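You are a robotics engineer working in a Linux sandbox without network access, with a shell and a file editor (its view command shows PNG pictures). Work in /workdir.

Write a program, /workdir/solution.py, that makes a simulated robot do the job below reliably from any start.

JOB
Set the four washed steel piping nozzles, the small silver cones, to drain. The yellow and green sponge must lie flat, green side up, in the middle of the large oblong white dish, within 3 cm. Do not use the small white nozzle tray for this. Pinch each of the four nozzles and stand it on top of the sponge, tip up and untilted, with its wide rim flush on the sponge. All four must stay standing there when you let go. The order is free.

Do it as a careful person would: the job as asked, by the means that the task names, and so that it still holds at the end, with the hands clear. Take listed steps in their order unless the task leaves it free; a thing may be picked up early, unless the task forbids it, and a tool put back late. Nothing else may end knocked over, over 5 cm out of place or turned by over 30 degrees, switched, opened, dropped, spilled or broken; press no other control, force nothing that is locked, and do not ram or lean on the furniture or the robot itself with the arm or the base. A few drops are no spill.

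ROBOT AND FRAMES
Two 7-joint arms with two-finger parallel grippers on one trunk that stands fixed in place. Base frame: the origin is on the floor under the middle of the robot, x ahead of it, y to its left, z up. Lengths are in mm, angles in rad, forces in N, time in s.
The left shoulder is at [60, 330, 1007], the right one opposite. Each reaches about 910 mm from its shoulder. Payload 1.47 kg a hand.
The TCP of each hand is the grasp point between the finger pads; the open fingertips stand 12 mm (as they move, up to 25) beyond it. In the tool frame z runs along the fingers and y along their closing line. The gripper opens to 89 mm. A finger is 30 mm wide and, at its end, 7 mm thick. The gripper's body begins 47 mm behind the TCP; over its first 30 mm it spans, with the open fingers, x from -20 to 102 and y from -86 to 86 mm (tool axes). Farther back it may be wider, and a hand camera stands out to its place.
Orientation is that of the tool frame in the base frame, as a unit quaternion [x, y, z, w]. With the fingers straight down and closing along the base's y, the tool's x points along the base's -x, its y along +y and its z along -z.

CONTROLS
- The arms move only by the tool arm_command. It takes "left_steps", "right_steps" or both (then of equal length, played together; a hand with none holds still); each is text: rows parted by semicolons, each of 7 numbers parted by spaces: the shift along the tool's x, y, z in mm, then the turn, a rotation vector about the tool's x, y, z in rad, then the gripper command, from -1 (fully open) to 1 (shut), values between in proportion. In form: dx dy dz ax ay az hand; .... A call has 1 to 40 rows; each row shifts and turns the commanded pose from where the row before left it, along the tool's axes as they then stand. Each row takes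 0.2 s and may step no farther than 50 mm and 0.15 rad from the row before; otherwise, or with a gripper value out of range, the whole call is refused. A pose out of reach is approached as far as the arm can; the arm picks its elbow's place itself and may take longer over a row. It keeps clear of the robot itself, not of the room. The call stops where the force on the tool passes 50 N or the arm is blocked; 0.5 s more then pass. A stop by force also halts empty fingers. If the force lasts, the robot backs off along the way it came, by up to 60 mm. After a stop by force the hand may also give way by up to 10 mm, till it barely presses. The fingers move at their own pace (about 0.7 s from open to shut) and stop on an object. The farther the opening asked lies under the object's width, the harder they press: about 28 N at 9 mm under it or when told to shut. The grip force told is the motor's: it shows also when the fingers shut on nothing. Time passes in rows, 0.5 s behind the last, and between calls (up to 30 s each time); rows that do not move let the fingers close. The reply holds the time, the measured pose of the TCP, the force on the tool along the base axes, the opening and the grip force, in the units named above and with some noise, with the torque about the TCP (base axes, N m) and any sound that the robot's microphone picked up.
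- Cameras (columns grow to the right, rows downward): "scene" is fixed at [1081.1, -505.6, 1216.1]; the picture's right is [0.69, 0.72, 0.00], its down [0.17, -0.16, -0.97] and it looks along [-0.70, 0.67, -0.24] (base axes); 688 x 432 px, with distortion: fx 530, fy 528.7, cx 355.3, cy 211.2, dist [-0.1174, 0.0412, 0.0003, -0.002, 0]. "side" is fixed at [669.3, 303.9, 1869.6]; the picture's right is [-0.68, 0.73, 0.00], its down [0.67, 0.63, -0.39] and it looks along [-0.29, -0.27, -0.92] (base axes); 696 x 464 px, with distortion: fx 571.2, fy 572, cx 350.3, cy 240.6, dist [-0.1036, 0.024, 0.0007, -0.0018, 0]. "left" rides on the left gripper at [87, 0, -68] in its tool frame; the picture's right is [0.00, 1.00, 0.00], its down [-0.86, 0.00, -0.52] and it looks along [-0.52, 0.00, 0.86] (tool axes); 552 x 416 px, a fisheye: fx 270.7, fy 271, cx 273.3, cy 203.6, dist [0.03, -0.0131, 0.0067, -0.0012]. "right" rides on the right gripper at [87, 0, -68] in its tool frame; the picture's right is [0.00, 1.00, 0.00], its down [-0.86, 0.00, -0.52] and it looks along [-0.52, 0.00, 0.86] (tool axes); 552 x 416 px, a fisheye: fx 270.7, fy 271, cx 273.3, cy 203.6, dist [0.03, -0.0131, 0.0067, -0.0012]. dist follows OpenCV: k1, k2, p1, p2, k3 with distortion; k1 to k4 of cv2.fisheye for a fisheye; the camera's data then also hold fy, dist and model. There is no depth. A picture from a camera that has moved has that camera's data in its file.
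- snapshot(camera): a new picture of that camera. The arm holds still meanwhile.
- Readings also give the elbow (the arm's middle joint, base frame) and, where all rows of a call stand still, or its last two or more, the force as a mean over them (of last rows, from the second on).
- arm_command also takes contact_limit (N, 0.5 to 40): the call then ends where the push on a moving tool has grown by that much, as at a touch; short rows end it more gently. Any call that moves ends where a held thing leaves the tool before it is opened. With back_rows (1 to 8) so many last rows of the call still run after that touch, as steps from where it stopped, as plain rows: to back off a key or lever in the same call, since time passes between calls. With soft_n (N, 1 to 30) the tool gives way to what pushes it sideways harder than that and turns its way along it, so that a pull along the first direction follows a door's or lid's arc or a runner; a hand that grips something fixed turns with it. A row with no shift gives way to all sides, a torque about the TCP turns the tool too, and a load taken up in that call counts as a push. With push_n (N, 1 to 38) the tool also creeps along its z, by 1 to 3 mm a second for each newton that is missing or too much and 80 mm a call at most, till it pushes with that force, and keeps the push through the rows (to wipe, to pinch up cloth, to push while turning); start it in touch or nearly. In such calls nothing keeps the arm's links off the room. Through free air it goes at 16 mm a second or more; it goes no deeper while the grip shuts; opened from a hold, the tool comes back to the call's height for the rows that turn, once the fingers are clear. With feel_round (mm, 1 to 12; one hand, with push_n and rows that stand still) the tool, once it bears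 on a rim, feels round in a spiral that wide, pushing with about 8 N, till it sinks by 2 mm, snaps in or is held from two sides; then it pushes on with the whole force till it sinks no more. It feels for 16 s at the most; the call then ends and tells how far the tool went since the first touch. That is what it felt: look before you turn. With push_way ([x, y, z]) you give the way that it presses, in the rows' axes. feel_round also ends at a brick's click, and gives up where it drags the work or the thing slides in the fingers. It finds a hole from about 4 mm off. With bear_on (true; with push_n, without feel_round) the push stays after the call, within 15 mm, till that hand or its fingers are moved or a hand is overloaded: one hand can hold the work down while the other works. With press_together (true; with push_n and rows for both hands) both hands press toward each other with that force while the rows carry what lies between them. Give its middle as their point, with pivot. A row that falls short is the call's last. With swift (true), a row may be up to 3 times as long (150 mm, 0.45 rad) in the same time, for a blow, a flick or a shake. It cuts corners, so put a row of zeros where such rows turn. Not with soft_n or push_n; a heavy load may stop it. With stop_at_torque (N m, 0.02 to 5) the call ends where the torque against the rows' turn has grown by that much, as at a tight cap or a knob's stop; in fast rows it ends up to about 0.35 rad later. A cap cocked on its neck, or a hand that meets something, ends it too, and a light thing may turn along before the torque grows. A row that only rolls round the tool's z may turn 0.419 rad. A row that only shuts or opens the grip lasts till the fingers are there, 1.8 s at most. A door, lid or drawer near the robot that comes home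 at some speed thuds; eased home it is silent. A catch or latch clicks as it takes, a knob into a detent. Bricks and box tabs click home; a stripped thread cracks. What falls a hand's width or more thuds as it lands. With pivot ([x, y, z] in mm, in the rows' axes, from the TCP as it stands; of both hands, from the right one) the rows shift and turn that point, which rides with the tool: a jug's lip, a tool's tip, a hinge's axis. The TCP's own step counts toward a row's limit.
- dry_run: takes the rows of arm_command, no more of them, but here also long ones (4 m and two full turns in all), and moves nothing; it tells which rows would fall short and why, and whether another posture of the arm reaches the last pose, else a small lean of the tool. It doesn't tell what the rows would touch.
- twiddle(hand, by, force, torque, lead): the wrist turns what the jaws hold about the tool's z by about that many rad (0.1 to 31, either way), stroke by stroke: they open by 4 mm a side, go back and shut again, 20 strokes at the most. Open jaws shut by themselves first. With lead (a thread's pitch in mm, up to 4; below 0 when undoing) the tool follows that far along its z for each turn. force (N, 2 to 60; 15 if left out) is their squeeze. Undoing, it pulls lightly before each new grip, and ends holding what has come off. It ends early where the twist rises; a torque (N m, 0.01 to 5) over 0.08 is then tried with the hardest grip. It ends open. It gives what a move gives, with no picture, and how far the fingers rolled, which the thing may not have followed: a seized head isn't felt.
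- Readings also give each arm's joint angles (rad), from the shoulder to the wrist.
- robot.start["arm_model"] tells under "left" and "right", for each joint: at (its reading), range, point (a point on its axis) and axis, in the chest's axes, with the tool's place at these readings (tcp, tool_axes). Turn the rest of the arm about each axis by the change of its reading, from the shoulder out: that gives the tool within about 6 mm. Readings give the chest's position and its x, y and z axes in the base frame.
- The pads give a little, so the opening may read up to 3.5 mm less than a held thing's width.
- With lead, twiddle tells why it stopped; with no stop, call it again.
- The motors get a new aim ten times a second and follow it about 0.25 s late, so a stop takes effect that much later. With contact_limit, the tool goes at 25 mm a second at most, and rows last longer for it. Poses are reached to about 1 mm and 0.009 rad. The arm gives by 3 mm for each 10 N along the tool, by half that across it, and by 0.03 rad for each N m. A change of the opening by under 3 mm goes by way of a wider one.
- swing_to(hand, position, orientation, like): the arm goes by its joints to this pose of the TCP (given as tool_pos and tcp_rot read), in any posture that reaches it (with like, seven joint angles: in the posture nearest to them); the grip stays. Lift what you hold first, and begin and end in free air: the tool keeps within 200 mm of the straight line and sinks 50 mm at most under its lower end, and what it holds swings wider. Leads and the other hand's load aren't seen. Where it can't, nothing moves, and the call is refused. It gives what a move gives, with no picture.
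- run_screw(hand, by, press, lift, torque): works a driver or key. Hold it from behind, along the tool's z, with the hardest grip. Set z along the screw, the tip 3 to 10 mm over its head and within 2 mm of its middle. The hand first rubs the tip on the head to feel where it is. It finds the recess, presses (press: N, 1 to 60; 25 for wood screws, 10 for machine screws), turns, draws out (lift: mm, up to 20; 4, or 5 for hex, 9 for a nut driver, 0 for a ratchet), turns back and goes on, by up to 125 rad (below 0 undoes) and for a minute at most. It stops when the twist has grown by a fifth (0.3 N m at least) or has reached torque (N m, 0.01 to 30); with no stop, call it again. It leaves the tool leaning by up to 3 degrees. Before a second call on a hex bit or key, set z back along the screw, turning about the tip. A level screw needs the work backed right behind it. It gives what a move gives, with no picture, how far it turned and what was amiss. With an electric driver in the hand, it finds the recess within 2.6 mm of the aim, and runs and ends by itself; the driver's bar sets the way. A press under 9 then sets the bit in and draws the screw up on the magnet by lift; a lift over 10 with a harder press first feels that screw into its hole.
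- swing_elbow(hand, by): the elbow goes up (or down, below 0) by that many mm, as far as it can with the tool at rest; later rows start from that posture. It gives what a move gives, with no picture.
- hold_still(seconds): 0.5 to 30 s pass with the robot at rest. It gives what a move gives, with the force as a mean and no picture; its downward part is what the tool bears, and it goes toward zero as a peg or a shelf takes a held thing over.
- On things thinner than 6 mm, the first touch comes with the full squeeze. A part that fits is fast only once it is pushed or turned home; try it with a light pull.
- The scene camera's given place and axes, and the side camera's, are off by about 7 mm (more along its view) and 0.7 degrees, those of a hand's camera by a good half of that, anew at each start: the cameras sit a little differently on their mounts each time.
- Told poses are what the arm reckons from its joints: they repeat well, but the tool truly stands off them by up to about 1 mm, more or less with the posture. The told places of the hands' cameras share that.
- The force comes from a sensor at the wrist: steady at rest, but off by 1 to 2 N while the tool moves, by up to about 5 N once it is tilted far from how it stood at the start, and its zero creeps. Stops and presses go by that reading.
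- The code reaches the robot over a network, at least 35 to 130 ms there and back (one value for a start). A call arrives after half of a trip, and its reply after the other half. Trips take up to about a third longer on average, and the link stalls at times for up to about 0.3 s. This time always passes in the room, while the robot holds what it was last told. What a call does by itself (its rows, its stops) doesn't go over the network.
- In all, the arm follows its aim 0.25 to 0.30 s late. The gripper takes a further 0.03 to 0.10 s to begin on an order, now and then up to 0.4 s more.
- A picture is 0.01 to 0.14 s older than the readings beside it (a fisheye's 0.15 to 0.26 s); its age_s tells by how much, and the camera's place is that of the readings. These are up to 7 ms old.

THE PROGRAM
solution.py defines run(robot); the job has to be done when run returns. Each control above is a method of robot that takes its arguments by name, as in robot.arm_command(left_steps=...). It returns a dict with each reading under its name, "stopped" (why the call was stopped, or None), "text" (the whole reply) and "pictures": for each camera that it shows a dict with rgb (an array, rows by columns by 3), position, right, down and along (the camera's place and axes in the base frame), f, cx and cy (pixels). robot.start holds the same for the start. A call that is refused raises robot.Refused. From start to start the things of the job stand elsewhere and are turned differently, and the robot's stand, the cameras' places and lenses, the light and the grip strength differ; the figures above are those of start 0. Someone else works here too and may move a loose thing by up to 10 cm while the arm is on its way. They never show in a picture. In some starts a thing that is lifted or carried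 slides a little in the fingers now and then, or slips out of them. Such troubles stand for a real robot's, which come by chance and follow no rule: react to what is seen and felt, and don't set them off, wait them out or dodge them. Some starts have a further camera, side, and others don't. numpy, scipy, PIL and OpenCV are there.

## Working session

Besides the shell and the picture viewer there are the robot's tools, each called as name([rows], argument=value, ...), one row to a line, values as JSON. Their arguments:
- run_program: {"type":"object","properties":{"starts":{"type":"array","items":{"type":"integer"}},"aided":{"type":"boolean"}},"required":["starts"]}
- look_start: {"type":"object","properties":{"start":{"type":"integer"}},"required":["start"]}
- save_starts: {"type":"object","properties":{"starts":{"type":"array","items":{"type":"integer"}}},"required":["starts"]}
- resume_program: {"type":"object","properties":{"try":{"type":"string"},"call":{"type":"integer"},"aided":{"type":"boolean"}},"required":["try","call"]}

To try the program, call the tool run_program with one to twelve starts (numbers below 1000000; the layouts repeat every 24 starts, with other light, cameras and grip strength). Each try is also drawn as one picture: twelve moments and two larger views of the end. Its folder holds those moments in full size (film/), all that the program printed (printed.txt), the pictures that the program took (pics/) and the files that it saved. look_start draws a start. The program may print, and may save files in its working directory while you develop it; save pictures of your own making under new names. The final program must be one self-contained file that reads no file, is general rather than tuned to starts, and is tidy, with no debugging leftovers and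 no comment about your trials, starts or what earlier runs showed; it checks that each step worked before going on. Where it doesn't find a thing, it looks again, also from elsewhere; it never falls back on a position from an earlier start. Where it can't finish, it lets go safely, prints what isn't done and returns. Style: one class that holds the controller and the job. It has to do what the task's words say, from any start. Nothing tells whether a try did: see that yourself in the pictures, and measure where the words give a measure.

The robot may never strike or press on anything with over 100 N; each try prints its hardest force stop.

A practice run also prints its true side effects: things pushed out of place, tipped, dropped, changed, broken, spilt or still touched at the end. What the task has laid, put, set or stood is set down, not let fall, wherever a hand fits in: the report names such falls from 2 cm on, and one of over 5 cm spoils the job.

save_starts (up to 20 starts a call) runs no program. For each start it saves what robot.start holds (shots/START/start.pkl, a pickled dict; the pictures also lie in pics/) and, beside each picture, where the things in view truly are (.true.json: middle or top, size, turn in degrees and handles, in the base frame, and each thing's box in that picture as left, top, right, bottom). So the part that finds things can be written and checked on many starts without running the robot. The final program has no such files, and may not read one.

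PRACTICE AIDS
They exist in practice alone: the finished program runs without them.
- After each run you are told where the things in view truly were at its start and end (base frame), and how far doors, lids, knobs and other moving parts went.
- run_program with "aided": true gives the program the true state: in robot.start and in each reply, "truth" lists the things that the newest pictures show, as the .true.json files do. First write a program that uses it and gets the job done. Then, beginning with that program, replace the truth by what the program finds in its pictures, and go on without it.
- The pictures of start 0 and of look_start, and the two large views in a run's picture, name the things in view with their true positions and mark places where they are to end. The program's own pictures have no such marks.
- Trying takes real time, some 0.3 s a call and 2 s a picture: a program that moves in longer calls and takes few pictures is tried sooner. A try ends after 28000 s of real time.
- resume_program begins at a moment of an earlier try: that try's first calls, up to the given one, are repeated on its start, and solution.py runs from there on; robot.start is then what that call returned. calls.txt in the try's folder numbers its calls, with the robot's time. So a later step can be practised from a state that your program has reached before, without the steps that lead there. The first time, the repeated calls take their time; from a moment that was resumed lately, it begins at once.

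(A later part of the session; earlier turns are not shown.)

```bash
cd /workdir; cat > tru.py <<'E'
import pickle,json,glob,numpy as np
def truth(s):
    T={}
    for f in glob.glob(f'shots/{s}/pics/*.true.json'):
        for t in json.load(open(f))['things']: T[t['name']]=t
    return T
def load(s): return pickle.load(open(f'shots/{s}/start.pkl','rb'))
if __name__=='__main__':
  for s in range(40):
    d=load(s);T=truth(s)
    print(s,list(d['pictures']),d['left_tool_pos'],d['right_tool_pos'],d['chest position'],d['left_tcp_rot'],d['right_tcp_rot'],[p['rgb'].shape[:2] for p in d['pictures'].values()])
    for n,t in T.items(): print('    ',{k:v for k,v in t.items() if k!='box'})
E
python3 tru.py | sed "s/\.0//g; s/'//g" | head -220
```

```text
0 [scene, right, left, side] [344.9, 185.3, 1208.9] [375.9, -108.9, 1227.5] [-0, 0, 1006.9] [0, 1, 0, 0] [0, 1, 0, 0] [(432, 688), (416, 552), (416, 552), (464, 696)]
     {name: sponge, centre: [447, 255, 926], corners: [[396, 237, 913], [444, 201, 927], [498, 272, 939], [450, 308, 913]], top_z: 942}
     {name: coaster tray, top: [702, 11, 914], size: [192, 122], yaw: 131}
     {name: star nozzle, centre: [556, -116, 931], size: [22, 21, 34], yaw: 135, tilt: 0, foot_top_z: [914, 948]}
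     {name: round nozzle, centre: [535, -95, 931], size: [22, 21, 34], yaw: 135, tilt: 0, foot_top_z: [914, 948]}
     {name: leaf nozzle, centre: [513, -74, 931], size: [22, 21, 34], yaw: 135, tilt: 0, foot_top_z: [914, 948]}
     {name: fluted nozzle, centre: [492, -52, 931], size: [22, 21, 34], yaw: 135, tilt: 0, foot_top_z: [914, 948]}
     {name: nozzle tray, centre: [524, -84, 920], size: [130, 75, 20], yaw: 135, tilt: 0, foot_top_z: [910, 930]}
1 [scene, right, left, side] [376.7, 107.7, 1178.1] [342.1, -190.8, 1162.8] [0.1, -0.1, 1007] [0, 1, 0, 0] [0, 1, 0, 001] [(432, 688), (416, 552), (416, 552), (464, 696)]
     {name: sponge, centre: [511, -23, 926], corners: [[492, -73, 913], [564, -21, 913], [529, 28, 913], [457, -24, 939]], top_z: 942}
     {name: coaster tray, top: [701, 98, 914], size: [192, 122], yaw: 94}
     {name: star nozzle, centre: [735, -226, 931], size: [22, 21, 34], yaw: 135, tilt: 0, foot_top_z: [914, 948]}
     {name: round nozzle, centre: [714, -205, 931], size: [22, 21, 34], yaw: 135, tilt: 0, foot_top_z: [914, 948]}
     {name: leaf nozzle, centre: [693, -184, 931], size: [22, 21, 34], yaw: 135, tilt: 0, foot_top_z: [914, 948]}
     {name: fluted nozzle, centre: [672, -163, 931], size: [22, 21, 34], yaw: 135, tilt: 0, foot_top_z: [914, 948]}
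     {name: white dish, centre: [701, 98, 920], size: [200, 130, 20], yaw: 94, tilt: 0, foot_top_z: [910, 930]}
     {name: nozzle tray, centre: [704, -194, 920], size: [130, 75, 20], yaw: 135, tilt: 0, foot_top_z: [910, 930]}
2 [scene, right, left, side] [379.3, 97.4, 1125.4] [334.4, -203.9, 1162.6] [0.1, -0, 1006.9] [0, 1, 001, -001] [0, 1, 0, 0] [(432, 688), (416, 552), (416, 552), (464, 696)]
     {name: sponge, centre: [505, -132, 926], corners: [[490, -183, 939], [547, -165, 913], [520, -80, 913], [463, -98, 913]], top_z: 942}
     {name: coaster tray, top: [574, 181, 914], size: [192, 122], yaw: -147}
     {name: star nozzle, centre: [713, -100, 931], size: [22, 21, 34], yaw: 135, tilt: 0, foot_top_z: [914, 948]}
     {name: round nozzle, centre: [692, -79, 931], size: [22, 21, 34], yaw: 135, tilt: 0, foot_top_z: [914, 948]}
     {name: leaf nozzle, centre: [670, -58, 931], size: [22, 21, 34], yaw: 135, tilt: 0, foot_top_z: [914, 948]}
     {name: fluted nozzle, centre: [649, -37, 931], size: [22, 21, 34], yaw: 135, tilt: 0, foot_top_z: [914, 948]}
     {name: white dish, centre: [574, 181, 920], size: [200, 130, 20], yaw: -147, tilt: 0, foot_top_z: [910, 930]}
     {name: nozzle tray, centre: [681, -69, 920], size: [130, 75, 20], yaw: 135, tilt: 0, foot_top_z: [910, 930]}
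     {name: top kitchen unit drawer, centre: [647, 26, 788], handles: [[474, -148, 805]], moves: slides, axis: [-0.71, -0.71, 0], now: 0, shut_open: [0, 475]}
3 [scene, right, left, side] [493.6, 84.3, 1127.9] [319.8, -225.7, 1218] [-0.1, -0, 1007] [-001, 1, 001, 0] [0, 1, 0, 0] [(432, 688), (416, 552), (416, 552), (464, 696)]
     {name: sponge, centre: [530, -71, 926], corners: [[478, -87, 913], [563, -113, 927], [581, -56, 913], [496, -30, 913]], top_z: 942}
     {name: coaster tray, top: [653, 116, 914], size: [192, 122], yaw: 68}
     {name: star nozzle, centre: [561, -252, 931], size: [22, 21, 34], yaw: 135, tilt: 0, foot_top_z: [914, 948]}
     {name: round nozzle, centre: [540, -231, 931], size: [22, 21, 34], yaw: 135, tilt: 0, foot_top_z: [914, 948]}
     {name: leaf nozzle, centre: [519, -209, 931], size: [22, 21, 34], yaw: 135, tilt: 0, foot_top_z: [914, 948]}
     {name: fluted nozzle, centre: [498, -188, 931], size: [22, 21, 34], yaw: 135, tilt: 0, foot_top_z: [914, 948]}
     {name: white dish, centre: [653, 116, 920], size: [200, 130, 20], yaw: 68, tilt: 0, foot_top_z: [910, 930]}
     {name: tumbler, centre: [790, 12, 956], size: [80, 78, 92], yaw: 135, tilt: 0, foot_top_z: [910, 1002]}
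     {name: nozzle tray, centre: [530, -220, 920], size: [130, 75, 20], yaw: 135, tilt: 0, foot_top_z: [910, 930]}
     {name: top kitchen unit drawer, centre: [612, -10, 788], handles: [[438, -184, 805]], moves: slides, axis: [-0.71, -0.71, 0], now: 0, shut_open: [0, 475]}
4 [scene, right, left, side] [362.1, 151.5, 1224.8] [372.1, -121.9, 1197.5] [-0.1, 0.1, 1006.8] [-002, 1, -001, 0] [0, 1, 0, 0] [(432, 688), (416, 552), (416, 552), (464, 696)]
     {name: sponge, centre: [373, -2, 926], corners: [[320, -11, 939], [402, -48, 913], [426, 7, 913], [344, 43, 927]], top_z: 942}
     {name: coaster tray, top: [598, 134, 914], size: [192, 122], yaw: 131}
     {name: star nozzle, centre: [559, -50, 931], size: [22, 21, 34], yaw: 135, tilt: 0, foot_top_z: [914, 948]}
     {name: round nozzle, centre: [538, -29, 931], size: [22, 21, 34], yaw: 135, tilt: 0, foot_top_z: [914, 948]}
     {name: leaf nozzle, centre: [517, -8, 931], size: [22, 21, 34], yaw: 135, tilt: 0, foot_top_z: [914, 948]}
     {name: fluted nozzle, centre: [496, 13, 931], size: [22, 21, 34], yaw: 135, tilt: 0, foot_top_z: [914, 948]}
     {name: nozzle tray, centre: [528, -18, 920], size: [130, 75, 20], yaw: 135, tilt: 0, foot_top_z: [910, 930]}
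     {name: white dish, centre: [598, 134, 920], size: [200, 130, 20], yaw: 131, tilt: 0, foot_top_z: [910, 930]}
5 [scene, right, left, side] [354.2, 166.2, 1171.6] [349.2, -176.8, 1197.3] [0.1, -0.1, 1007.2] [001, 1, 001, 0] [-001, 1, 0, 001] [(432, 688), (416, 552), (416, 552), (464, 696)]
     {name: sponge, centre: [327, 33, 926], corners: [[295, -11, 913], [355, -14, 913], [359, 76, 927], [299, 79, 913]], top_z: 942}
     {name: coaster tray, top: [649, 239, 914], size: [192, 122], yaw: 15}
     {name: star nozzle, centre: [624, -118, 931], size: [22, 21, 34], yaw: 135, tilt: 0, foot_top_z: [914, 948]}
     {name: round nozzle, centre: [603, -97, 931], size: [22, 21, 34], yaw: 135, tilt: 0, foot_top_z: [914, 948]}
     {name: leaf nozzle, centre: [582, -76, 931], size: [22, 21, 34], yaw: 135, tilt: 0, foot_top_z: [914, 948]}
     {name: fluted nozzle, centre: [561, -54, 931], size: [22, 21, 34], yaw: 135, tilt: 0, foot_top_z: [914, 948]}
     {name: nozzle tray, centre: [593, -86, 920], size: [130, 75, 20], yaw: 135, tilt: 0, foot_top_z: [910, 930]}
     {name: white dish, centre: [649, 239, 920], size: [200, 130, 20], yaw: 15, tilt: 0, foot_top_z: [910, 930]}
6 [scene, right, left, side] [365.6, 140.7, 1221.5] [337.3, -199.6, 1168.1] [0.2, -0.2, 1007] [0, 1, 0, 0] [0, 1, -001, -001] [(432, 688), (416, 552), (416, 552), (464, 696)]
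     {name: sponge, centre: [554, -54, 926], corners: [[513, -90, 913], [571, -105, 913], [594, -19, 939], [536, -3, 913]], top_z: 942}
     {name: coaster tray, top: [787, 193, 914], size: [192, 122], yaw: -128}
     {name: star nozzle, centre: [689, -180, 931], size: [22, 21, 34], yaw: 135, tilt: 0, foot_top_z: [914, 948]}
     {name: round nozzle, centre: [668, -158, 931], size: [22, 21, 34], yaw: 135, tilt: 0, foot_top_z: [914, 948]}
     {name: leaf nozzle, centre: [646, -137, 931], size: [22, 21, 34], yaw: 135, tilt: 0, foot_top_z: [914, 948]}
     {name: fluted nozzle, centre: [625, -116, 931], size: [22, 21, 34], yaw: 135, tilt: 0, foot_top_z: [914, 948]}
     {name: nozzle tray, centre: [657, -148, 920], size: [130, 75, 20], yaw: 135, tilt: 0, foot_top_z: [910, 930]}
7 [scene, right, left, side] [364.4, 143, 1181.2] [358.4, -158.2, 1173.3] [0, -0.1, 1006.9] [0, 1, 0, 0] [0, 1, 0, 0] [(432, 688), (416, 552), (416, 552), (464, 696)]
     {name: sponge, centre: [464, 130, 926], corners: [[410, 137, 913], [478, 78, 913], [517, 123, 913], [450, 182, 927]], top_z: 942}
     {name: coaster tray, top: [644, 200, 914], size: [192, 122], yaw: 40}
     {name: star nozzle, centre: [608, -134, 931], size: [22, 21, 34], yaw: 135, tilt: 0, foot_top_z: [914, 948]}
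     {name: round nozzle, centre: [587, -113, 931], size: [22, 21, 34], yaw: 135, tilt: 0, foot_top_z: [914, 948]}
     {name: leaf nozzle, centre: [566, -92, 931], size: [22, 21, 34], yaw: 135, tilt: 0, foot_top_z: [914, 948]}
     {name: fluted nozzle, centre: [544, -71, 931], size: [22, 21, 34], yaw: 135, tilt: 0, foot_top_z: [914, 948]}
     {name: nozzle tray, centre: [576, -103, 920], size: [130, 75, 20], yaw: 135, tilt: 0, foot_top_z: [910, 930]}
     {name: white dish, centre: [644, 200, 920], size: [200, 130, 20], yaw: 40, tilt: 0, foot_top_z: [910, 930]}
8 [scene, right, left, side] [324.8, 218.6, 1160.1] [385, -73.4, 1216.8] [0.1, -0, 1007] [0, 1, -001, 0] [0, 1, 0, 0] [(432, 688), (416, 552), (416, 552), (464, 696)]
     {name: sponge, centre: [421, 218, 926], corners: [[379, 185, 913], [468, 191, 927], [464, 251, 913], [375, 245, 913]], top_z: 942}
     {name: coaster tray, top: [660, 118, 914], size: [192, 122], yaw: -55}
     {name: star nozzle, centre: [626, -45, 931], size: [22, 21, 34], yaw: 135, tilt: 0, foot_top_z: [914, 948]}
     {name: round nozzle, centre: [605, -24, 931], size: [22, 21, 34], yaw: 135, tilt: 0, foot_top_z: [914, 948]}
     {name: leaf nozzle, centre: [584, -3, 931], size: [22, 21, 34], yaw: 135, tilt: 0, foot_top_z: [914, 948]}
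     {name: fluted nozzle, centre: [563, 18, 931], size: [22, 21, 34], yaw: 135, tilt: 0, foot_top_z: [914, 948]}
     {name: nozzle tray, centre: [595, -13, 920], size: [130, 75, 20], yaw: 135, tilt: 0, foot_top_z: [910, 930]}
     {name: white dish, centre: [660, 118, 920], size: [200, 130, 20], yaw: -55, tilt: 0, foot_top_z: [910, 930]}
9 [scene, right, left, side] [378.1, 102.7, 1159.3] [343.6, -188.9, 1179] [0.1, 0.1, 1007.1] [0, 1, 0, 0] [001, 1, 0, 0] [(432, 688), (416, 552), (416, 552), (464, 696)]
     {name: sponge, centre: [317, 5, 926], corners: [[286, -39, 927], [346, -41, 913], [349, 49, 913], [289, 51, 913]], top_z: 942}
     {name: coaster tray, top: [498, 119, 914], size: [192, 122], yaw: -35}
     {name: star nozzle, centre: [524, -219, 931], size: [22, 21, 34], yaw: 135, tilt: 0, foot_top_z: [914, 948]}
     {name: round nozzle, centre: [503, -197, 931], size: [22, 21, 34], yaw: 135, tilt: 0, foot_top_z: [914, 948]}
     {name: leaf nozzle, centre: [482, -176, 931], size: [22, 21, 34], yaw: 135, tilt: 0, foot_top_z: [914, 948]}
     {name: fluted nozzle, centre: [460, -155, 931], size: [22, 21, 34], yaw: 135, tilt: 0, foot_top_z: [914, 948]}
     {name: white dish, centre: [498, 119, 920], size: [200, 130, 20], yaw: -35, tilt: 0, foot_top_z: [910, 930]}
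     {name: nozzle tray, centre: [492, -187, 920], size: [130, 75, 20], yaw: 135, tilt: 0, foot_top_z: [910, 930]}
     {name: top kitchen unit drawer, centre: [577, 26, 788], handles: [[403, -148, 805]], moves: slides, axis: [-0.71, -0.71, 0], now: 0, shut_open: [0, 475]}
     {name: tumbler, centre: [752, 45, 956], size: [80, 78, 92], yaw: 135, tilt: 0, foot_top_z: [910, 1002]}
10 [scene, right, left, side] [459.4, 56.3, 1230.5] [325.2, -219, 1202.6] [-0, 0, 1007.1] [0, 1, 0, 0] [001, 1, -001, 0] [(432, 688), (416, 552), (416, 552), (464, 696)]
     {name: sponge, centre: [525, -86, 926], corners: [[501, -135, 913], [578, -90, 913], [548, -38, 913], [471, -83, 927]], top_z: 942}
     {name: coaster tray, top: [601, 92, 914], size: [192, 122], yaw: -84}
     {name: star nozzle, centre: [665, -227, 931], size: [22, 21, 34], yaw: 135, tilt: 0, foot_top_z: [914, 948]}
     {name: round nozzle, centre: [644, -206, 931], size: [22, 21, 34], yaw: 135, tilt: 0, foot_top_z: [914, 948]}
     {name: leaf nozzle, centre: [623, -185, 931], size: [22, 21, 34], yaw: 135, tilt: 0, foot_top_z: [914, 948]}
     {name: fluted nozzle, centre: [602, -163, 931], size: [22, 21, 34], yaw: 135, tilt: 0, foot_top_z: [914, 948]}
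     {name: white dish, centre: [601, 92, 920], size: [200, 130, 20], yaw: -84, tilt: 0, foot_top_z: [910, 930]}
     {name: nozzle tray, centre: [634, -195, 920], size: [130, 75, 20], yaw: 135, tilt: 0, foot_top_z: [910, 930]}
11 [scene, right, left, side] [369.5, 130.1, 1188.2] [315.2, -232.4, 1177.3] [-0, -0, 1007.1] [0, 1, 0, 0] [0, 1, 0, 0] [(432, 688), (416, 552), (416, 552), (464, 696)]
     {name: sponge, centre: [408, 128, 926], corners: [[358, 109, 913], [406, 74, 913], [459, 147, 927], [410, 182, 913]], top_z: 942}
     {name: coaster tray, top: [695, -101, 916], size: [192, 122], yaw: -61}
     {name: star nozzle, centre: [544, -198, 931], size: [22, 21, 34], yaw: 135, tilt: 0, foot_top_z: [914, 948]}
     {name: round nozzle, centre: [523, -177, 931], size: [22, 21, 34], yaw: 135, tilt: 0, foot_top_z: [914, 948]}
     {name: leaf nozzle, centre: [502, -156, 931], size: [22, 21, 34], yaw: 135, tilt: 0, foot_top_z: [914, 948]}
     {name: fluted nozzle, centre: [481, -134, 931], size: [22, 21, 34], yaw: 135, tilt: 0, foot_top_z: [914, 948]}
     {name: nozzle tray, centre: [513, -166, 920], size: [130, 75, 20], yaw: 135, tilt: 0, foot_top_z: [910, 930]}
12 [scene, right, left, side] [339.4, 195.9, 1191.8] [358.1, -158.9, 1132.6] [-0.2, -0.1, 1006.9] [0, 1, 0, 0] [0, 1, 0, 0] [(432, 688), (416, 552), (416, 552), (464, 696)]
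     {name: sponge, centre: [371, 179, 926], corners: [[341, 134, 913], [424, 168, 913], [402, 223, 913], [319, 190, 927]], top_z: 942}
     {name: coaster tray, top: [557, 247, 914], size: [192, 122], yaw: 145}
     {name: star nozzle, centre: [556, -115, 931], size: [22, 21, 34], yaw: 135, tilt: 0, foot_top_z: [914, 948]}
     {name: round nozzle, centre: [535, -94, 931], size: [22, 21, 34], yaw: 135, tilt: 0, foot_top_z: [914, 948]}
     {name: leaf nozzle, centre: [514, -73, 931], size: [22, 21, 34], yaw: 135, tilt: 0, foot_top_z: [914, 948]}
     {name: fluted nozzle, centre: [493, -52, 931], size: [22, 21, 34], yaw: 135, tilt: 0, foot_top_z: [914, 948]}
     {name: nozzle tray, centre: [525, -83, 920], size: [130, 75, 20], yaw: 135, tilt: 0, foot_top_z: [910, 930]}
     {name: white dish, centre: [557, 247, 920], size: [200, 130, 20], yaw: 145, tilt: 0, foot_top_z: [910, 930]}
13 [scene, right, left, side] [345.5, 184.4, 1165.4] [372.9, -120.6, 1208.1] [-0, 0, 1007] [0, 1, 0, 0] [001, 1, 001, 001] [(432, 688), (416, 552), (416, 552), (464, 696)]
     {name: sponge, centre: [575, 86, 926], corners: [[521, 81, 913], [600, 38, 927], [629, 90, 913], [550, 133, 913]], top_z: 942}
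     {name: coaster tray, top: [582, 317, 914], size: [192, 122], yaw: -72}
     {name: star nozzle, centre: [569, -60, 931], size: [22, 21, 34], yaw: 135, tilt: 0, foot_top_z: [914, 948]}
     {name: round nozzle, centre: [548, -39, 931], size: [22, 21, 34], yaw: 135, tilt: 0, foot_top_z: [914, 948]}
     {name: leaf nozzle, centre: [527, -18, 931], size: [22, 21, 34], yaw: 135, tilt: 0, foot_top_z: [914, 948]}
     {name: fluted nozzle, centre: [506, 4, 931], size: [22, 21, 34], yaw: 135, tilt: 0, foot_top_z: [914, 948]}
     {name: nozzle tray, centre: [537, -28, 920], size: [130, 75, 20], yaw: 135, tilt: 0, foot_top_z: [910, 930]}
     {name: white dish, centre: [582, 317, 920], size: [200, 130, 20], yaw: -72, tilt: 0, foot_top_z: [910, 930]}
14 [scene, right, left, side] [374.4, 114, 1138.2] [350.8, -174.1, 1186.3] [-0, -0.1, 1007.2] [-001, 1, 001, 001] [0, 1, 0, -001] [(432, 688), (416, 552), (416, 552), (464, 696)]
     {name: sponge, centre: [376, 109, 926], corners: [[349, 62, 927], [430, 102, 939], [403, 156, 913], [323, 116, 913]], top_z: 942}
     {name: coaster tray, top: [605, 214, 914], size: [192, 122], yaw: 103}
     {name: star nozzle, centre: [561, -182, 931], size: [22, 21, 34], yaw: 135, tilt: 0, foot_top_z: [914, 948]}
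     {name: round nozzle, centre: [540, -161, 931], size: [22, 21, 34], yaw: 135, tilt: 0, foot_top_z: [914, 948]}
     {name: leaf nozzle, centre: [518, -139, 931], size: [22, 21, 34], yaw: 135, tilt: 0, foot_top_z: [914, 948]}
     {name: fluted nozzle, centre: [497, -118, 931], size: [22, 21, 34], yaw: 135, tilt: 0, foot_top_z: [914, 948]}
     {name: nozzle tray, centre: [529, -150, 920], size: [130, 75, 20], yaw: 135, tilt: 0, foot_top_z: [910, 930]}
     {name: white dish, centre: [605, 214, 920], size: [200, 130, 20], yaw: 103, tilt: 0, foot_top_z: [910, 930]}
     {name: top kitchen unit drawer, centre: [577, 26, 788], handles: [[403, -148, 805]], moves: slides, axis: [-0.71, -0.71, 0], now: 0, shut_open: [0, 475]}
15 [scene, right, left, side] [319.1, 28.9, 1151.5] [352.3, -301.2, 1144.7] [0.2, -0.1, 1006.8] [0, 1, 0, 0] [002, 1, 0, 0] [(432, 688), (416, 552), (416, 552), (464, 696)]
     {name: sponge, centre: [331, -1, 926], corners: [[339, -55, 913], [383, -14, 913], [323, 52, 927], [279, 11, 913]], top_z: 942}
     {name: coaster tray, top: [497, 64, 914], size: [192, 122], yaw: -137}
     {name: star nozzle, centre: [525, -217, 931], size: [22, 21, 34], yaw: 135, tilt: 0, foot_top_z: [914, 948]}
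     {name: round nozzle, centre: [504, -196, 931], size: [22, 21, 34], yaw: 135, tilt: 0, foot_top_z: [914, 948]}
     {name: leaf nozzle, centre: [483, -175, 931], size: [22, 21, 34], yaw: 135, tilt: 0, foot_top_z: [914, 948]}
     {name: fluted nozzle, centre: [462, -153, 931], size: [22, 21, 34], yaw: 135, tilt: 0, foot_top_z: [914, 948]}
     {name: nozzle tray, centre: [494, -185, 920], size: [130, 75, 20], yaw: 135, tilt: 0, foot_top_z: [910, 930]}
     {name: white dish, centre: [497, 64, 920], size: [200, 130, 20], yaw: -137, tilt: 0, foot_top_z: [910, 930]}
     {name: top kitchen unit drawer, centre: [577, 26, 788], handles: [[403, -148, 805]], moves: slides, axis: [-0.71, -0.71, 0], now: 0, shut_open: [0, 475]}
16 [scene, right, left, side] [367.3, 134.6, 1211.9] [361.8, -149.6, 1182.2] [-0.1, 0, 1007] [001, 1, 0, 001] [0, 1, 0, 0] [(432, 688), (416, 552), (416, 552), (464, 696)]
     {name: sponge, centre: [566, 223, 926], corners: [[513, 233, 913], [577, 170, 913], [619, 213, 913], [556, 276, 927]], top_z: 942}
     {name: coaster tray, top: [456, 21, 914], size: [192, 122], yaw: 85}
     {name: star nozzle, centre: [669, -160, 931], size: [22, 21, 34], yaw: 135, tilt: 0, foot_top_z: [914, 948]}
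     {name: round nozzle, centre: [648, -139, 931], size: [22, 21, 34], yaw: 135, tilt: 0, foot_top_z: [914, 948]}
     {name: leaf nozzle, centre: [626, -117, 931], size: [22, 21, 34], yaw: 135, tilt: 0, foot_top_z: [914, 948]}
     {name: fluted nozzle, centre: [605, -96, 931], size: [22, 21, 34], yaw: 135, tilt: 0, foot_top_z: [914, 948]}
     {name: white dish, centre: [456, 21, 920], size: [200, 130, 20], yaw: 85, tilt: 0, foot_top_z: [910, 930]}
     {name: nozzle tray, centre: [637, -128, 920], size: [130, 75, 20], yaw: 135, tilt: 0, foot_top_z: [910, 930]}
17 [scene, right, left, side] [352.9, 169.3, 1145.5] [364.7, -142.6, 1163.5] [-0, -0, 1007.2] [0, 1, 0, 0] [001, 1, -001, -001] [(432, 688), (416, 552), (416, 552), (464, 696)]
     {name: sponge, centre: [337, 134, 926], corners: [[325, 82, 913], [390, 143, 927], [349, 187, 913], [283, 125, 913]], top_z: 942}
     {name: coaster tray, top: [549, 304, 914], size: [192, 122], yaw: -118}
     {name: star nozzle, centre: [551, -121, 931], size: [22, 21, 34], yaw: 135, tilt: 0, foot_top_z: [914, 948]}
     {name: round nozzle, centre: [530, -100, 931], size: [22, 21, 34], yaw: 135, tilt: 0, foot_top_z: [914, 948]}
     {name: leaf nozzle, centre: [508, -78, 931], size: [22, 21, 34], yaw: 135, tilt: 0, foot_top_z: [914, 948]}
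     {name: fluted nozzle, centre: [487, -57, 931], size: [22, 21, 34], yaw: 135, tilt: 0, foot_top_z: [914, 948]}
     {name: nozzle tray, centre: [519, -89, 920], size: [130, 75, 20], yaw: 135, tilt: 0, foot_top_z: [910, 930]}
     {name: white dish, centre: [549, 304, 920], size: [200, 130, 20], yaw: -118, tilt: 0, foot_top_z: [910, 930]}
     {name: top kitchen unit drawer, centre: [577, 96, 788], handles: [[403, -78, 805]], moves: slides, axis: [-0.71, -0.71, 0], now: 0, shut_open: [0, 475]}
18 [scene, right, left, side] [371.2, 125.2, 1209.3] [353.9, -167.9, 1134.6] [-0.1, 0.1, 1007] [0, 1, 001, 0] [0, 1, 0, 0] [(432, 688), (416, 552), (416, 552), (464, 696)]
     {name: sponge, centre: [434, -37, 926], corners: [[385, -59, 927], [436, -91, 913], [483, -14, 913], [432, 17, 913]], top_z: 942}
     {name: coaster tray, top: [595, 165, 914], size: [192, 122], yaw: 75}
     {name: star nozzle, centre: [667, -146, 931], size: [22, 21, 34], yaw: 135, tilt: 0, foot_top_z: [914, 948]}
     {name: round nozzle, centre: [646, -125, 931], size: [22, 21, 34], yaw: 135, tilt: 0, foot_top_z: [914, 948]}
     {name: leaf nozzle, centre: [624, -104, 931], size: [22, 21, 34], yaw: 135, tilt: 0, foot_top_z: [914, 948]}
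     {name: fluted nozzle, centre: [603, -83, 931], size: [22, 21, 34], yaw: 135, tilt: 0, foot_top_z: [914, 948]}
     {name: nozzle tray, centre: [635, -115, 920], size: [130, 75, 20], yaw: 135, tilt: 0, foot_top_z: [910, 930]}
     {name: white dish, centre: [595, 165, 920], size: [200, 130, 20], yaw: 75, tilt: 0, foot_top_z: [910, 930]}
19 [scene, right, left, side] [358.2, 156.3, 1191.2] [351, -173.8, 1175.5] [0.1, -0, 1007] [001, 1, 0, 0] [0, 1, 0, 0] [(432, 688), (416, 552), (416, 552), (464, 696)]
     {name: sponge, centre: [453, 15, 926], corners: [[401, 27, 927], [463, -38, 913], [506, 3, 927], [444, 68, 939]], top_z: 942}
     {name: coaster tray, top: [617, 274, 914], size: [192, 122], yaw: -168}
     {name: star nozzle, centre: [603, -94, 931], size: [22, 21, 34], yaw: 135, tilt: 0, foot_top_z: [914, 948]}
     {name: round nozzle, centre: [582, -73, 931], size: [22, 21, 34], yaw: 135, tilt: 0, foot_top_z: [914, 948]}
     {name: leaf nozzle, centre: [561, -52, 931], size: [22, 21, 34], yaw: 135, tilt: 0, foot_top_z: [914, 948]}
     {name: fluted nozzle, centre: [540, -30, 931], size: [22, 21, 34], yaw: 135, tilt: 0, foot_top_z: [914, 948]}
     {name: nozzle tray, centre: [571, -62, 920], size: [130, 75, 20], yaw: 135, tilt: 0, foot_top_z: [910, 930]}
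     {name: white dish, centre: [617, 274, 920], size: [200, 130, 20], yaw: -168, tilt: 0, foot_top_z: [910, 930]}
20 [scene, right, left, side] [363.2, 145.8, 1214] [351, -173.6, 1198.8] [-0, 0.2, 1006.9] [0, 1, 0, 0] [0, 1, 0, 0] [(432, 688), (416, 552), (416, 552), (464, 696)]
     {name: sponge, centre: [458, 28, 926], corners: [[410, 3, 913], [500, -6, 939], [506, 53, 913], [417, 63, 913]], top_z: 942}
     {name: coaster tray, top: [808, 6, 916], size: [192, 122], yaw: -59}
     {name: star nozzle, centre: [663, -79, 931], size: [22, 21, 34], yaw: 135, tilt: 0, foot_top_z: [914, 948]}
     {name: round nozzle, centre: [642, -58, 931], size: [22, 21, 34], yaw: 135, tilt: 0, foot_top_z: [914, 948]}
     {name: leaf nozzle, centre: [621, -37, 931], size: [22, 21, 34], yaw: 135, tilt: 0, foot_top_z: [914, 948]}
     {name: fluted nozzle, centre: [600, -16, 931], size: [22, 21, 34], yaw: 135, tilt: 0, foot_top_z: [914, 948]}
     {name: nozzle tray, centre: [631, -47, 920], size: [130, 75, 20], yaw: 135, tilt: 0, foot_top_z: [910, 930]}
21 [scene, right, left, side] [377.3, 103.7, 1162.7] [337.8, -197.7, 1223.9] [0, 0.1, 1007] [001, 1, 0, 0] [0, 1, 0, 0] [(432, 688), (416, 552), (416, 552), (464, 696)]
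     {name: sponge, centre: [529, 143, 926], corners: [[477, 129, 913], [522, 89, 913], [581, 156, 927], [536, 196, 913]], top_z: 942}
     {name: coaster tray, top: [733, -72, 914], size: [192, 122], yaw: 138}
     {name: star nozzle, centre: [641, -173, 931], size: [22, 21, 34], yaw: 135, tilt: 0, foot_top_z: [914, 948]}
     {name: round nozzle, centre: [619, -151, 931], size: [22, 21, 34], yaw: 135, tilt: 0, foot_top_z: [914, 948]}
     {name: leaf nozzle, centre: [598, -130, 931], size: [22, 21, 34], yaw: 135, tilt: 0, foot_top_z: [914, 948]}
     {name: fluted nozzle, centre: [577, -109, 931], size: [22, 21, 34], yaw: 135, tilt: 0, foot_top_z: [914, 948]}
     {name: nozzle tray, centre: [609, -141, 920], size: [130, 75, 20], yaw: 135, tilt: 0, foot_top_z: [910, 930]}
22 [scene, right, left, side] [337.3, 199.2, 1143.6] [368.5, -131.1, 1167.3] [-0.2, -0.1, 1007.1] [0, 1, 0, 0] [-001, 1, 0, 0] [(432, 688), (416, 552), (416, 552), (464, 696)]
     {name: sponge, centre: [381, 28, 926], corners: [[335, -1, 913], [425, -4, 927], [427, 56, 913], [337, 59, 913]], top_z: 942}
     {name: coaster tray, top: [605, 272, 914], size: [192, 122], yaw: -148}
     {name: star nozzle, centre: [523, -84, 931], size: [22, 21, 34], yaw: 135, tilt: 0, foot_top_z: [914, 948]}
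     {name: round nozzle, centre: [501, -63, 931], size: [22, 21, 34], yaw: 135, tilt: 0, foot_top_z: [914, 948]}
     {name: leaf nozzle, centre: [480, -42, 931], size: [22, 21, 34], yaw: 135, tilt: 0, foot_top_z: [914, 948]}
     {name: fluted nozzle, centre: [459, -21, 931], size: [22, 21, 34], yaw: 135, tilt: 0, foot_top_z: [914, 948]}
     {name: nozzle tray, centre: [491, -52, 920], size: [130, 75, 20], yaw: 135, tilt: 0, foot_top_z: [910, 930]}
     {name: white dish, centre: [605, 272, 920], size: [200, 130, 20], yaw: -148, tilt: 0, foot_top_z: [910, 930]}
23 [scene, right, left, side] [353.6, 166.8, 1186] [357.8, -158.1, 1175.3] [0, 0.1, 1007.2] [001, 1, 0, 0] [0, 1, 001, 0] [(432, 688), (416, 552), (416, 552), (464, 696)]
     {name: sponge, centre: [315, 8, 926], corners: [[295, -41, 939], [353, -30, 913], [336, 58, 913], [277, 47, 927]], top_z: 942}
     {name: coaster tray, top: [655, 272, 914], size: [192, 122], yaw: 41}
     {name: star nozzle, centre: [631, -112, 931], size: [22, 21, 34], yaw: 135, tilt: 0, foot_top_z: [914, 948]}
     {name: round nozzle, centre: [610, -91, 931], size: [22, 21, 34], yaw: 135, tilt: 0, foot_top_z: [914, 948]}
     {name: leaf nozzle, centre: [588, -69, 931], size: [22, 21, 34], yaw: 135, tilt: 0, foot_top_z: [914, 948]}
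     {name: fluted nozzle, centre: [567, -48, 931], size: [22, 21, 34], yaw: 135, tilt: 0, foot_top_z: [914, 948]}
     {name: nozzle tray, centre: [599, -80, 920], size: [130, 75, 20], yaw: 135, tilt: 0, foot_top_z: [910, 930]}
     {name: white dish, centre: [655, 272, 920], size: [200, 130, 20], yaw: 41, tilt: 0, foot_top_z: [910, 930]}
24 [scene, right, left, side] [334.4, 203.2, 1176.7] [369.5, -129.9, 1164] [-0.1, 0, 1007] [0, 1, -001, 001] [0, 1, 0, 0] [(432, 688), (416, 552), (416, 552), (464, 696)]
```

```bash
cd /workdir; python3 tru.py | sed "s/\.0//g; s/'//g" | tail -n +220 | grep -v -E "round|leaf|fluted|nozzle tray" | cut -c1-200; cat > mont.py <<'E'
import sys,cv2,numpy as np
from tru import *
def mont(ims,cols,fn,scale=1):
    ims=[cv2.resize(i,None,fx=scale,fy=scale,interpolation=cv2.INTER_AREA if scale<1 else cv2.INTER_CUBIC) for i in ims]
    h=max(i.shape[0] for i in ims);w=max(i.shape[1] for i in ims)
    rows=(len(ims)+cols-1)//cols
    M=np.zeros((rows*h,cols*w,3),np.uint8)
    for k,i in enumerate(ims): M[k//cols*h:k//cols*h+i.shape[0],k%cols*w:k%cols*w+i.shape[1]]=i
    cv2.imwrite(fn,M[...,::-1])
if __name__=='__main__':
    for cam in ['side','scene','left','right']:
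        ims=[]
        for s in range(12):
            im=load(s)['pictures'][cam]['rgb'].copy(); cv2.putText(im,str(s),(10,30),0,1,(255,0,0),2); ims.append(im)
        mont(ims,4,f'/tmp/m_{cam}.png',0.7)
E
python3 mont.py
```

```text
24 [scene, right, left, side] [334.4, 203.2, 1176.7] [369.5, -129.9, 1164] [-0.1, 0, 1007] [0, 1, -001, 001] [0, 1, 0, 0] [(432, 688), (416, 552), (416, 552), (464, 696)]
     {name: sponge, centre: [447, 255, 926], corners: [[396, 237, 913], [444, 201, 927], [498, 272, 939], [450, 308, 913]], top_z: 942}
     {name: coaster tray, top: [702, 11, 914], size: [192, 122], yaw: 131}
     {name: star nozzle, centre: [556, -116, 931], size: [22, 21, 34], yaw: 135, tilt: 0, foot_top_z: [914, 948]}
     {name: white dish, centre: [702, 11, 920], size: [200, 130, 20], yaw: 131, tilt: 0, foot_top_z: [910, 930]}
25 [scene, right, left, side] [375.5, 111.7, 1226.8] [344.7, -185.6, 1223.5] [-0, -0.1, 1006.9] [0, 1, 0, 0] [001, 1, -001, -001] [(432, 688), (416, 552), (416, 552), (464, 696)]
     {name: sponge, centre: [511, -23, 926], corners: [[492, -73, 913], [564, -21, 913], [529, 28, 913], [457, -24, 939]], top_z: 942}
     {name: coaster tray, top: [701, 98, 914], size: [192, 122], yaw: 94}
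     {name: star nozzle, centre: [735, -226, 931], size: [22, 21, 34], yaw: 135, tilt: 0, foot_top_z: [914, 948]}
26 [scene, right, left, side] [372.1, 123.6, 1208.1] [344.9, -184.9, 1155.6] [-0.3, 0.1, 1007] [-001, 1, 0, 0] [0, 1, 0, 0] [(432, 688), (416, 552), (416, 552), (464, 696)]
     {name: sponge, centre: [505, -132, 926], corners: [[490, -183, 939], [547, -165, 913], [520, -80, 913], [463, -98, 913]], top_z: 942}
     {name: coaster tray, top: [574, 181, 914], size: [192, 122], yaw: -147}
     {name: star nozzle, centre: [713, -100, 931], size: [22, 21, 34], yaw: 135, tilt: 0, foot_top_z: [914, 948]}
     {name: white dish, centre: [574, 181, 920], size: [200, 130, 20], yaw: -147, tilt: 0, foot_top_z: [910, 930]}
27 [scene, right, left, side] [528.3, 76.4, 1133.4] [329.4, -212.6, 1204.9] [-0.1, -0, 1006.9] [0, 1, 0, 0] [0, 1, 0, 0] [(432, 688), (416, 552), (416, 552), (464, 696)]
     {name: sponge, centre: [530, -71, 926], corners: [[478, -87, 913], [563, -113, 927], [581, -56, 913], [496, -30, 913]], top_z: 942}
     {name: coaster tray, top: [653, 116, 914], size: [192, 122], yaw: 68}
     {name: star nozzle, centre: [561, -252, 931], size: [22, 21, 34], yaw: 135, tilt: 0, foot_top_z: [914, 948]}
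     {name: white dish, centre: [653, 116, 920], size: [200, 130, 20], yaw: 68, tilt: 0, foot_top_z: [910, 930]}
     {name: tumbler, centre: [790, 12, 956], size: [80, 78, 92], yaw: 135, tilt: 0, foot_top_z: [910, 1002]}
     {name: top kitchen unit drawer, centre: [612, -10, 788], handles: [[438, -184, 805]], moves: slides, axis: [-0.71, -0.71, 0], now: 0, shut_open: [0, 475]}
28 [scene, right, left, side] [365.4, 140.4, 1220.2] [357.9, -158.7, 1194.5] [0.1, 0.1, 1007] [0, 1, 0, 0] [0, 1, 0, 0] [(432, 688), (416, 552), (416, 552), (464, 696)]
     {name: sponge, centre: [373, -2, 926], corners: [[320, -11, 939], [402, -48, 913], [426, 7, 913], [344, 43, 927]], top_z: 942}
     {name: coaster tray, top: [598, 134, 914], size: [192, 122], yaw: 131}
     {name: star nozzle, centre: [559, -50, 931], size: [22, 21, 34], yaw: 135, tilt: 0, foot_top_z: [914, 948]}
     {name: white dish, centre: [598, 134, 920], size: [200, 130, 20], yaw: 131, tilt: 0, foot_top_z: [910, 930]}
29 [scene, right, left, side] [367.3, 135.7, 1219.9] [350.6, -173.6, 1190.1] [0.1, -0, 1007] [0, 1, 0, 0] [-001, 1, 0, -001] [(432, 688), (416, 552), (416, 552), (464, 696)]
     {name: sponge, centre: [327, 33, 926], corners: [[295, -11, 913], [355, -14, 913], [359, 76, 927], [299, 79, 913]], top_z: 942}
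     {name: coaster tray, top: [649, 239, 914], size: [192, 122], yaw: 15}
     {name: star nozzle, centre: [624, -118, 931], size: [22, 21, 34], yaw: 135, tilt: 0, foot_top_z: [914, 948]}
     {name: white dish, centre: [649, 239, 920], size: [200, 130, 20], yaw: 15, tilt: 0, foot_top_z: [910, 930]}
30 [scene, right, left, side] [380.5, 90.1, 1208.5] [350.4, -173.6, 1149.2] [-0.1, 0.1, 1006.9] [001, 1, -001, 0] [-001, 1, 0, 0] [(432, 688), (416, 552), (416, 552), (464, 696)]
     {name: sponge, centre: [554, -54, 926], corners: [[513, -90, 913], [571, -105, 913], [594, -19, 939], [536, -3, 913]], top_z: 942}
     {name: coaster tray, top: [787, 193, 914], size: [192, 122], yaw: -128}
     {name: star nozzle, centre: [689, -180, 931], size: [22, 21, 34], yaw: 135, tilt: 0, foot_top_z: [914, 948]}
31 [scene, right, left, side] [353, 169.6, 1203.8] [366.8, -138.7, 1154.7] [0, 0, 1007] [0, 1, -001, -001] [001, 1, 0, 0] [(432, 688), (416, 552), (416, 552), (464, 696)]
     {name: sponge, centre: [464, 130, 926], corners: [[410, 137, 913], [478, 78, 913], [517, 123, 913], [450, 182, 927]], top_z: 942}
     {name: coaster tray, top: [644, 200, 914], size: [192, 122], yaw: 40}
     {name: star nozzle, centre: [608, -134, 931], size: [22, 21, 34], yaw: 135, tilt: 0, foot_top_z: [914, 948]}
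     {name: white dish, centre: [644, 200, 920], size: [200, 130, 20], yaw: 40, tilt: 0, foot_top_z: [910, 930]}
32 [scene, right, left, side] [331.4, 208.6, 1125.7] [378.8, -96.6, 1141.6] [0, 0.1, 1007.1] [0, 1, 0, 0] [-002, 1, -001, 0] [(432, 688), (416, 552), (416, 552), (464, 696)]
     {name: sponge, centre: [421, 218, 926], corners: [[379, 185, 913], [468, 191, 927], [464, 251, 913], [375, 245, 913]], top_z: 942}
     {name: coaster tray, top: [660, 118, 914], size: [192, 122], yaw: -55}
     {name: star nozzle, centre: [626, -45, 931], size: [22, 21, 34], yaw: 135, tilt: 0, foot_top_z: [914, 948]}
     {name: white dish, centre: [660, 118, 920], size: [200, 130, 20], yaw: -55, tilt: 0, foot_top_z: [910, 930]}
     {name: top kitchen unit drawer, centre: [577, 96, 788], handles: [[403, -78, 805]], moves: slides, axis: [-0.71, -0.71, 0], now: 0, shut_open: [0, 475]}
33 [scene, right, left, side] [318.4, 37.7, 1149.6] [332.4, -206.1, 1136.6] [-0.1, 0.1, 1007.1] [-001, 1, 001, -001] [0, 1, 0, -001] [(432, 688), (416, 552), (416, 552), (464, 696)]
     {name: sponge, centre: [317, 5, 926], corners: [[286, -39, 927], [346, -41, 913], [349, 49, 913], [289, 51, 913]], top_z: 942}
     {name: coaster tray, top: [498, 119, 914], size: [192, 122], yaw: -35}
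     {name: star nozzle, centre: [524, -219, 931], size: [22, 21, 34], yaw: 135, tilt: 0, foot_top_z: [914, 948]}
     {name: white dish, centre: [498, 119, 920], size: [200, 130, 20], yaw: -35, tilt: 0, foot_top_z: [910, 930]}
     {name: top kitchen unit drawer, centre: [577, 26, 788], handles: [[403, -148, 805]], moves: slides, axis: [-0.71, -0.71, 0], now: 0, shut_open: [0, 475]}
34 [scene, right, left, side] [385.6, 71.1, 1144.8] [326.9, -214.7, 1142.8] [-0, 0, 1007] [-001, 1, 0, 001] [0, 1, 0, 0] [(432, 688), (416, 552), (416, 552), (464, 696)]
     {name: sponge, centre: [525, -86, 926], corners: [[501, -135, 913], [578, -90, 913], [548, -38, 913], [471, -83, 927]], top_z: 942}
     {name: coaster tray, top: [601, 92, 914], size: [192, 122], yaw: -84}
     {name: star nozzle, centre: [665, -227, 931], size: [22, 21, 34], yaw: 135, tilt: 0, foot_top_z: [914, 948]}
     {name: white dish, centre: [601, 92, 920], size: [200, 130, 20], yaw: -84, tilt: 0, foot_top_z: [910, 930]}
     {name: top kitchen unit drawer, centre: [612, -10, 788], handles: [[438, -184, 805]], moves: slides, axis: [-0.71, -0.71, 0], now: 0, shut_open: [0, 475]}
35 [scene, right, left, side] [368.2, 130.2, 1130] [346.6, -182.4, 1219] [0, 0.1, 1007] [001, 1, 001, 001] [0, 1, 0, 001] [(432, 688), (416, 552), (416, 552), (464, 696)]
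     {name: sponge, centre: [408, 128, 926], corners: [[358, 109, 913], [406, 74, 913], [459, 147, 927], [410, 182, 913]], top_z: 942}
     {name: coaster tray, top: [695, -101, 916], size: [192, 122], yaw: -61}
     {name: star nozzle, centre: [544, -198, 931], size: [22, 21, 34], yaw: 135, tilt: 0, foot_top_z: [914, 948]}
     {name: top kitchen unit drawer, centre: [577, 26, 788], handles: [[403, -148, 805]], moves: slides, axis: [-0.71, -0.71, 0], now: 0, shut_open: [0, 475]}
36 [scene, right, left, side] [358.3, 157.5, 1191.3] [365.2, -143.2, 1231.5] [0, -0, 1007.2] [0, 1, 0, -001] [002, 1, 0, 0] [(432, 688), (416, 552), (416, 552), (464, 696)]
     {name: sponge, centre: [371, 179, 926], corners: [[341, 134, 913], [424, 168, 913], [402, 223, 913], [319, 190, 927]], top_z: 942}
     {name: coaster tray, top: [557, 247, 914], size: [192, 122], yaw: 145}
     {name: star nozzle, centre: [556, -115, 931], size: [22, 21, 34], yaw: 135, tilt: 0, foot_top_z: [914, 948]}
     {name: white dish, centre: [557, 247, 920], size: [200, 130, 20], yaw: 145, tilt: 0, foot_top_z: [910, 930]}
37 [scene, right, left, side] [356.6, 161.6, 1179.9] [368.8, -131, 1129.9] [0.1, -0, 1007] [001, 1, 001, 0] [0, 1, 0, 0] [(432, 688), (416, 552), (416, 552), (464, 696)]
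     {name: sponge, centre: [575, 86, 926], corners: [[521, 81, 913], [600, 38, 927], [629, 90, 913], [550, 133, 913]], top_z: 942}
     {name: coaster tray, top: [582, 317, 914], size: [192, 122], yaw: -72}
     {name: star nozzle, centre: [569, -60, 931], size: [22, 21, 34], yaw: 135, tilt: 0, foot_top_z: [914, 948]}
     {name: white dish, centre: [582, 317, 920], size: [200, 130, 20], yaw: -72, tilt: 0, foot_top_z: [910, 930]}
38 [scene, right, left, side] [373.3, 118.2, 1206.7] [367.7, -135.6, 1205.6] [-0.1, -0, 1007.2] [0, 1, 0, -001] [001, 1, -001, 001] [(432, 688), (416, 552), (416, 552), (464, 696)]
     {name: sponge, centre: [376, 109, 926], corners: [[349, 62, 927], [430, 102, 939], [403, 156, 913], [323, 116, 913]], top_z: 942}
     {name: coaster tray, top: [605, 214, 914], size: [192, 122], yaw: 103}
     {name: star nozzle, centre: [561, -182, 931], size: [22, 21, 34], yaw: 135, tilt: 0, foot_top_z: [914, 948]}
     {name: white dish, centre: [605, 214, 920], size: [200, 130, 20], yaw: 103, tilt: 0, foot_top_z: [910, 930]}
39 [scene, right, left, side] [318, 40.3, 1181.8] [325.6, -217.7, 1222.5] [0.1, 0.1, 1007] [0, 1, 001, 001] [0, 1, 0, 0] [(432, 688), (416, 552), (416, 552), (464, 696)]
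     {name: sponge, centre: [331, -1, 926], corners: [[339, -55, 913], [383, -14, 913], [323, 52, 927], [279, 11, 913]], top_z: 942}
     {name: coaster tray, top: [497, 64, 914], size: [192, 122], yaw: -137}
     {name: star nozzle, centre: [525, -217, 931], size: [22, 21, 34], yaw: 135, tilt: 0, foot_top_z: [914, 948]}
     {name: white dish, centre: [497, 64, 920], size: [200, 130, 20], yaw: -137, tilt: 0, foot_top_z: [910, 930]}
```

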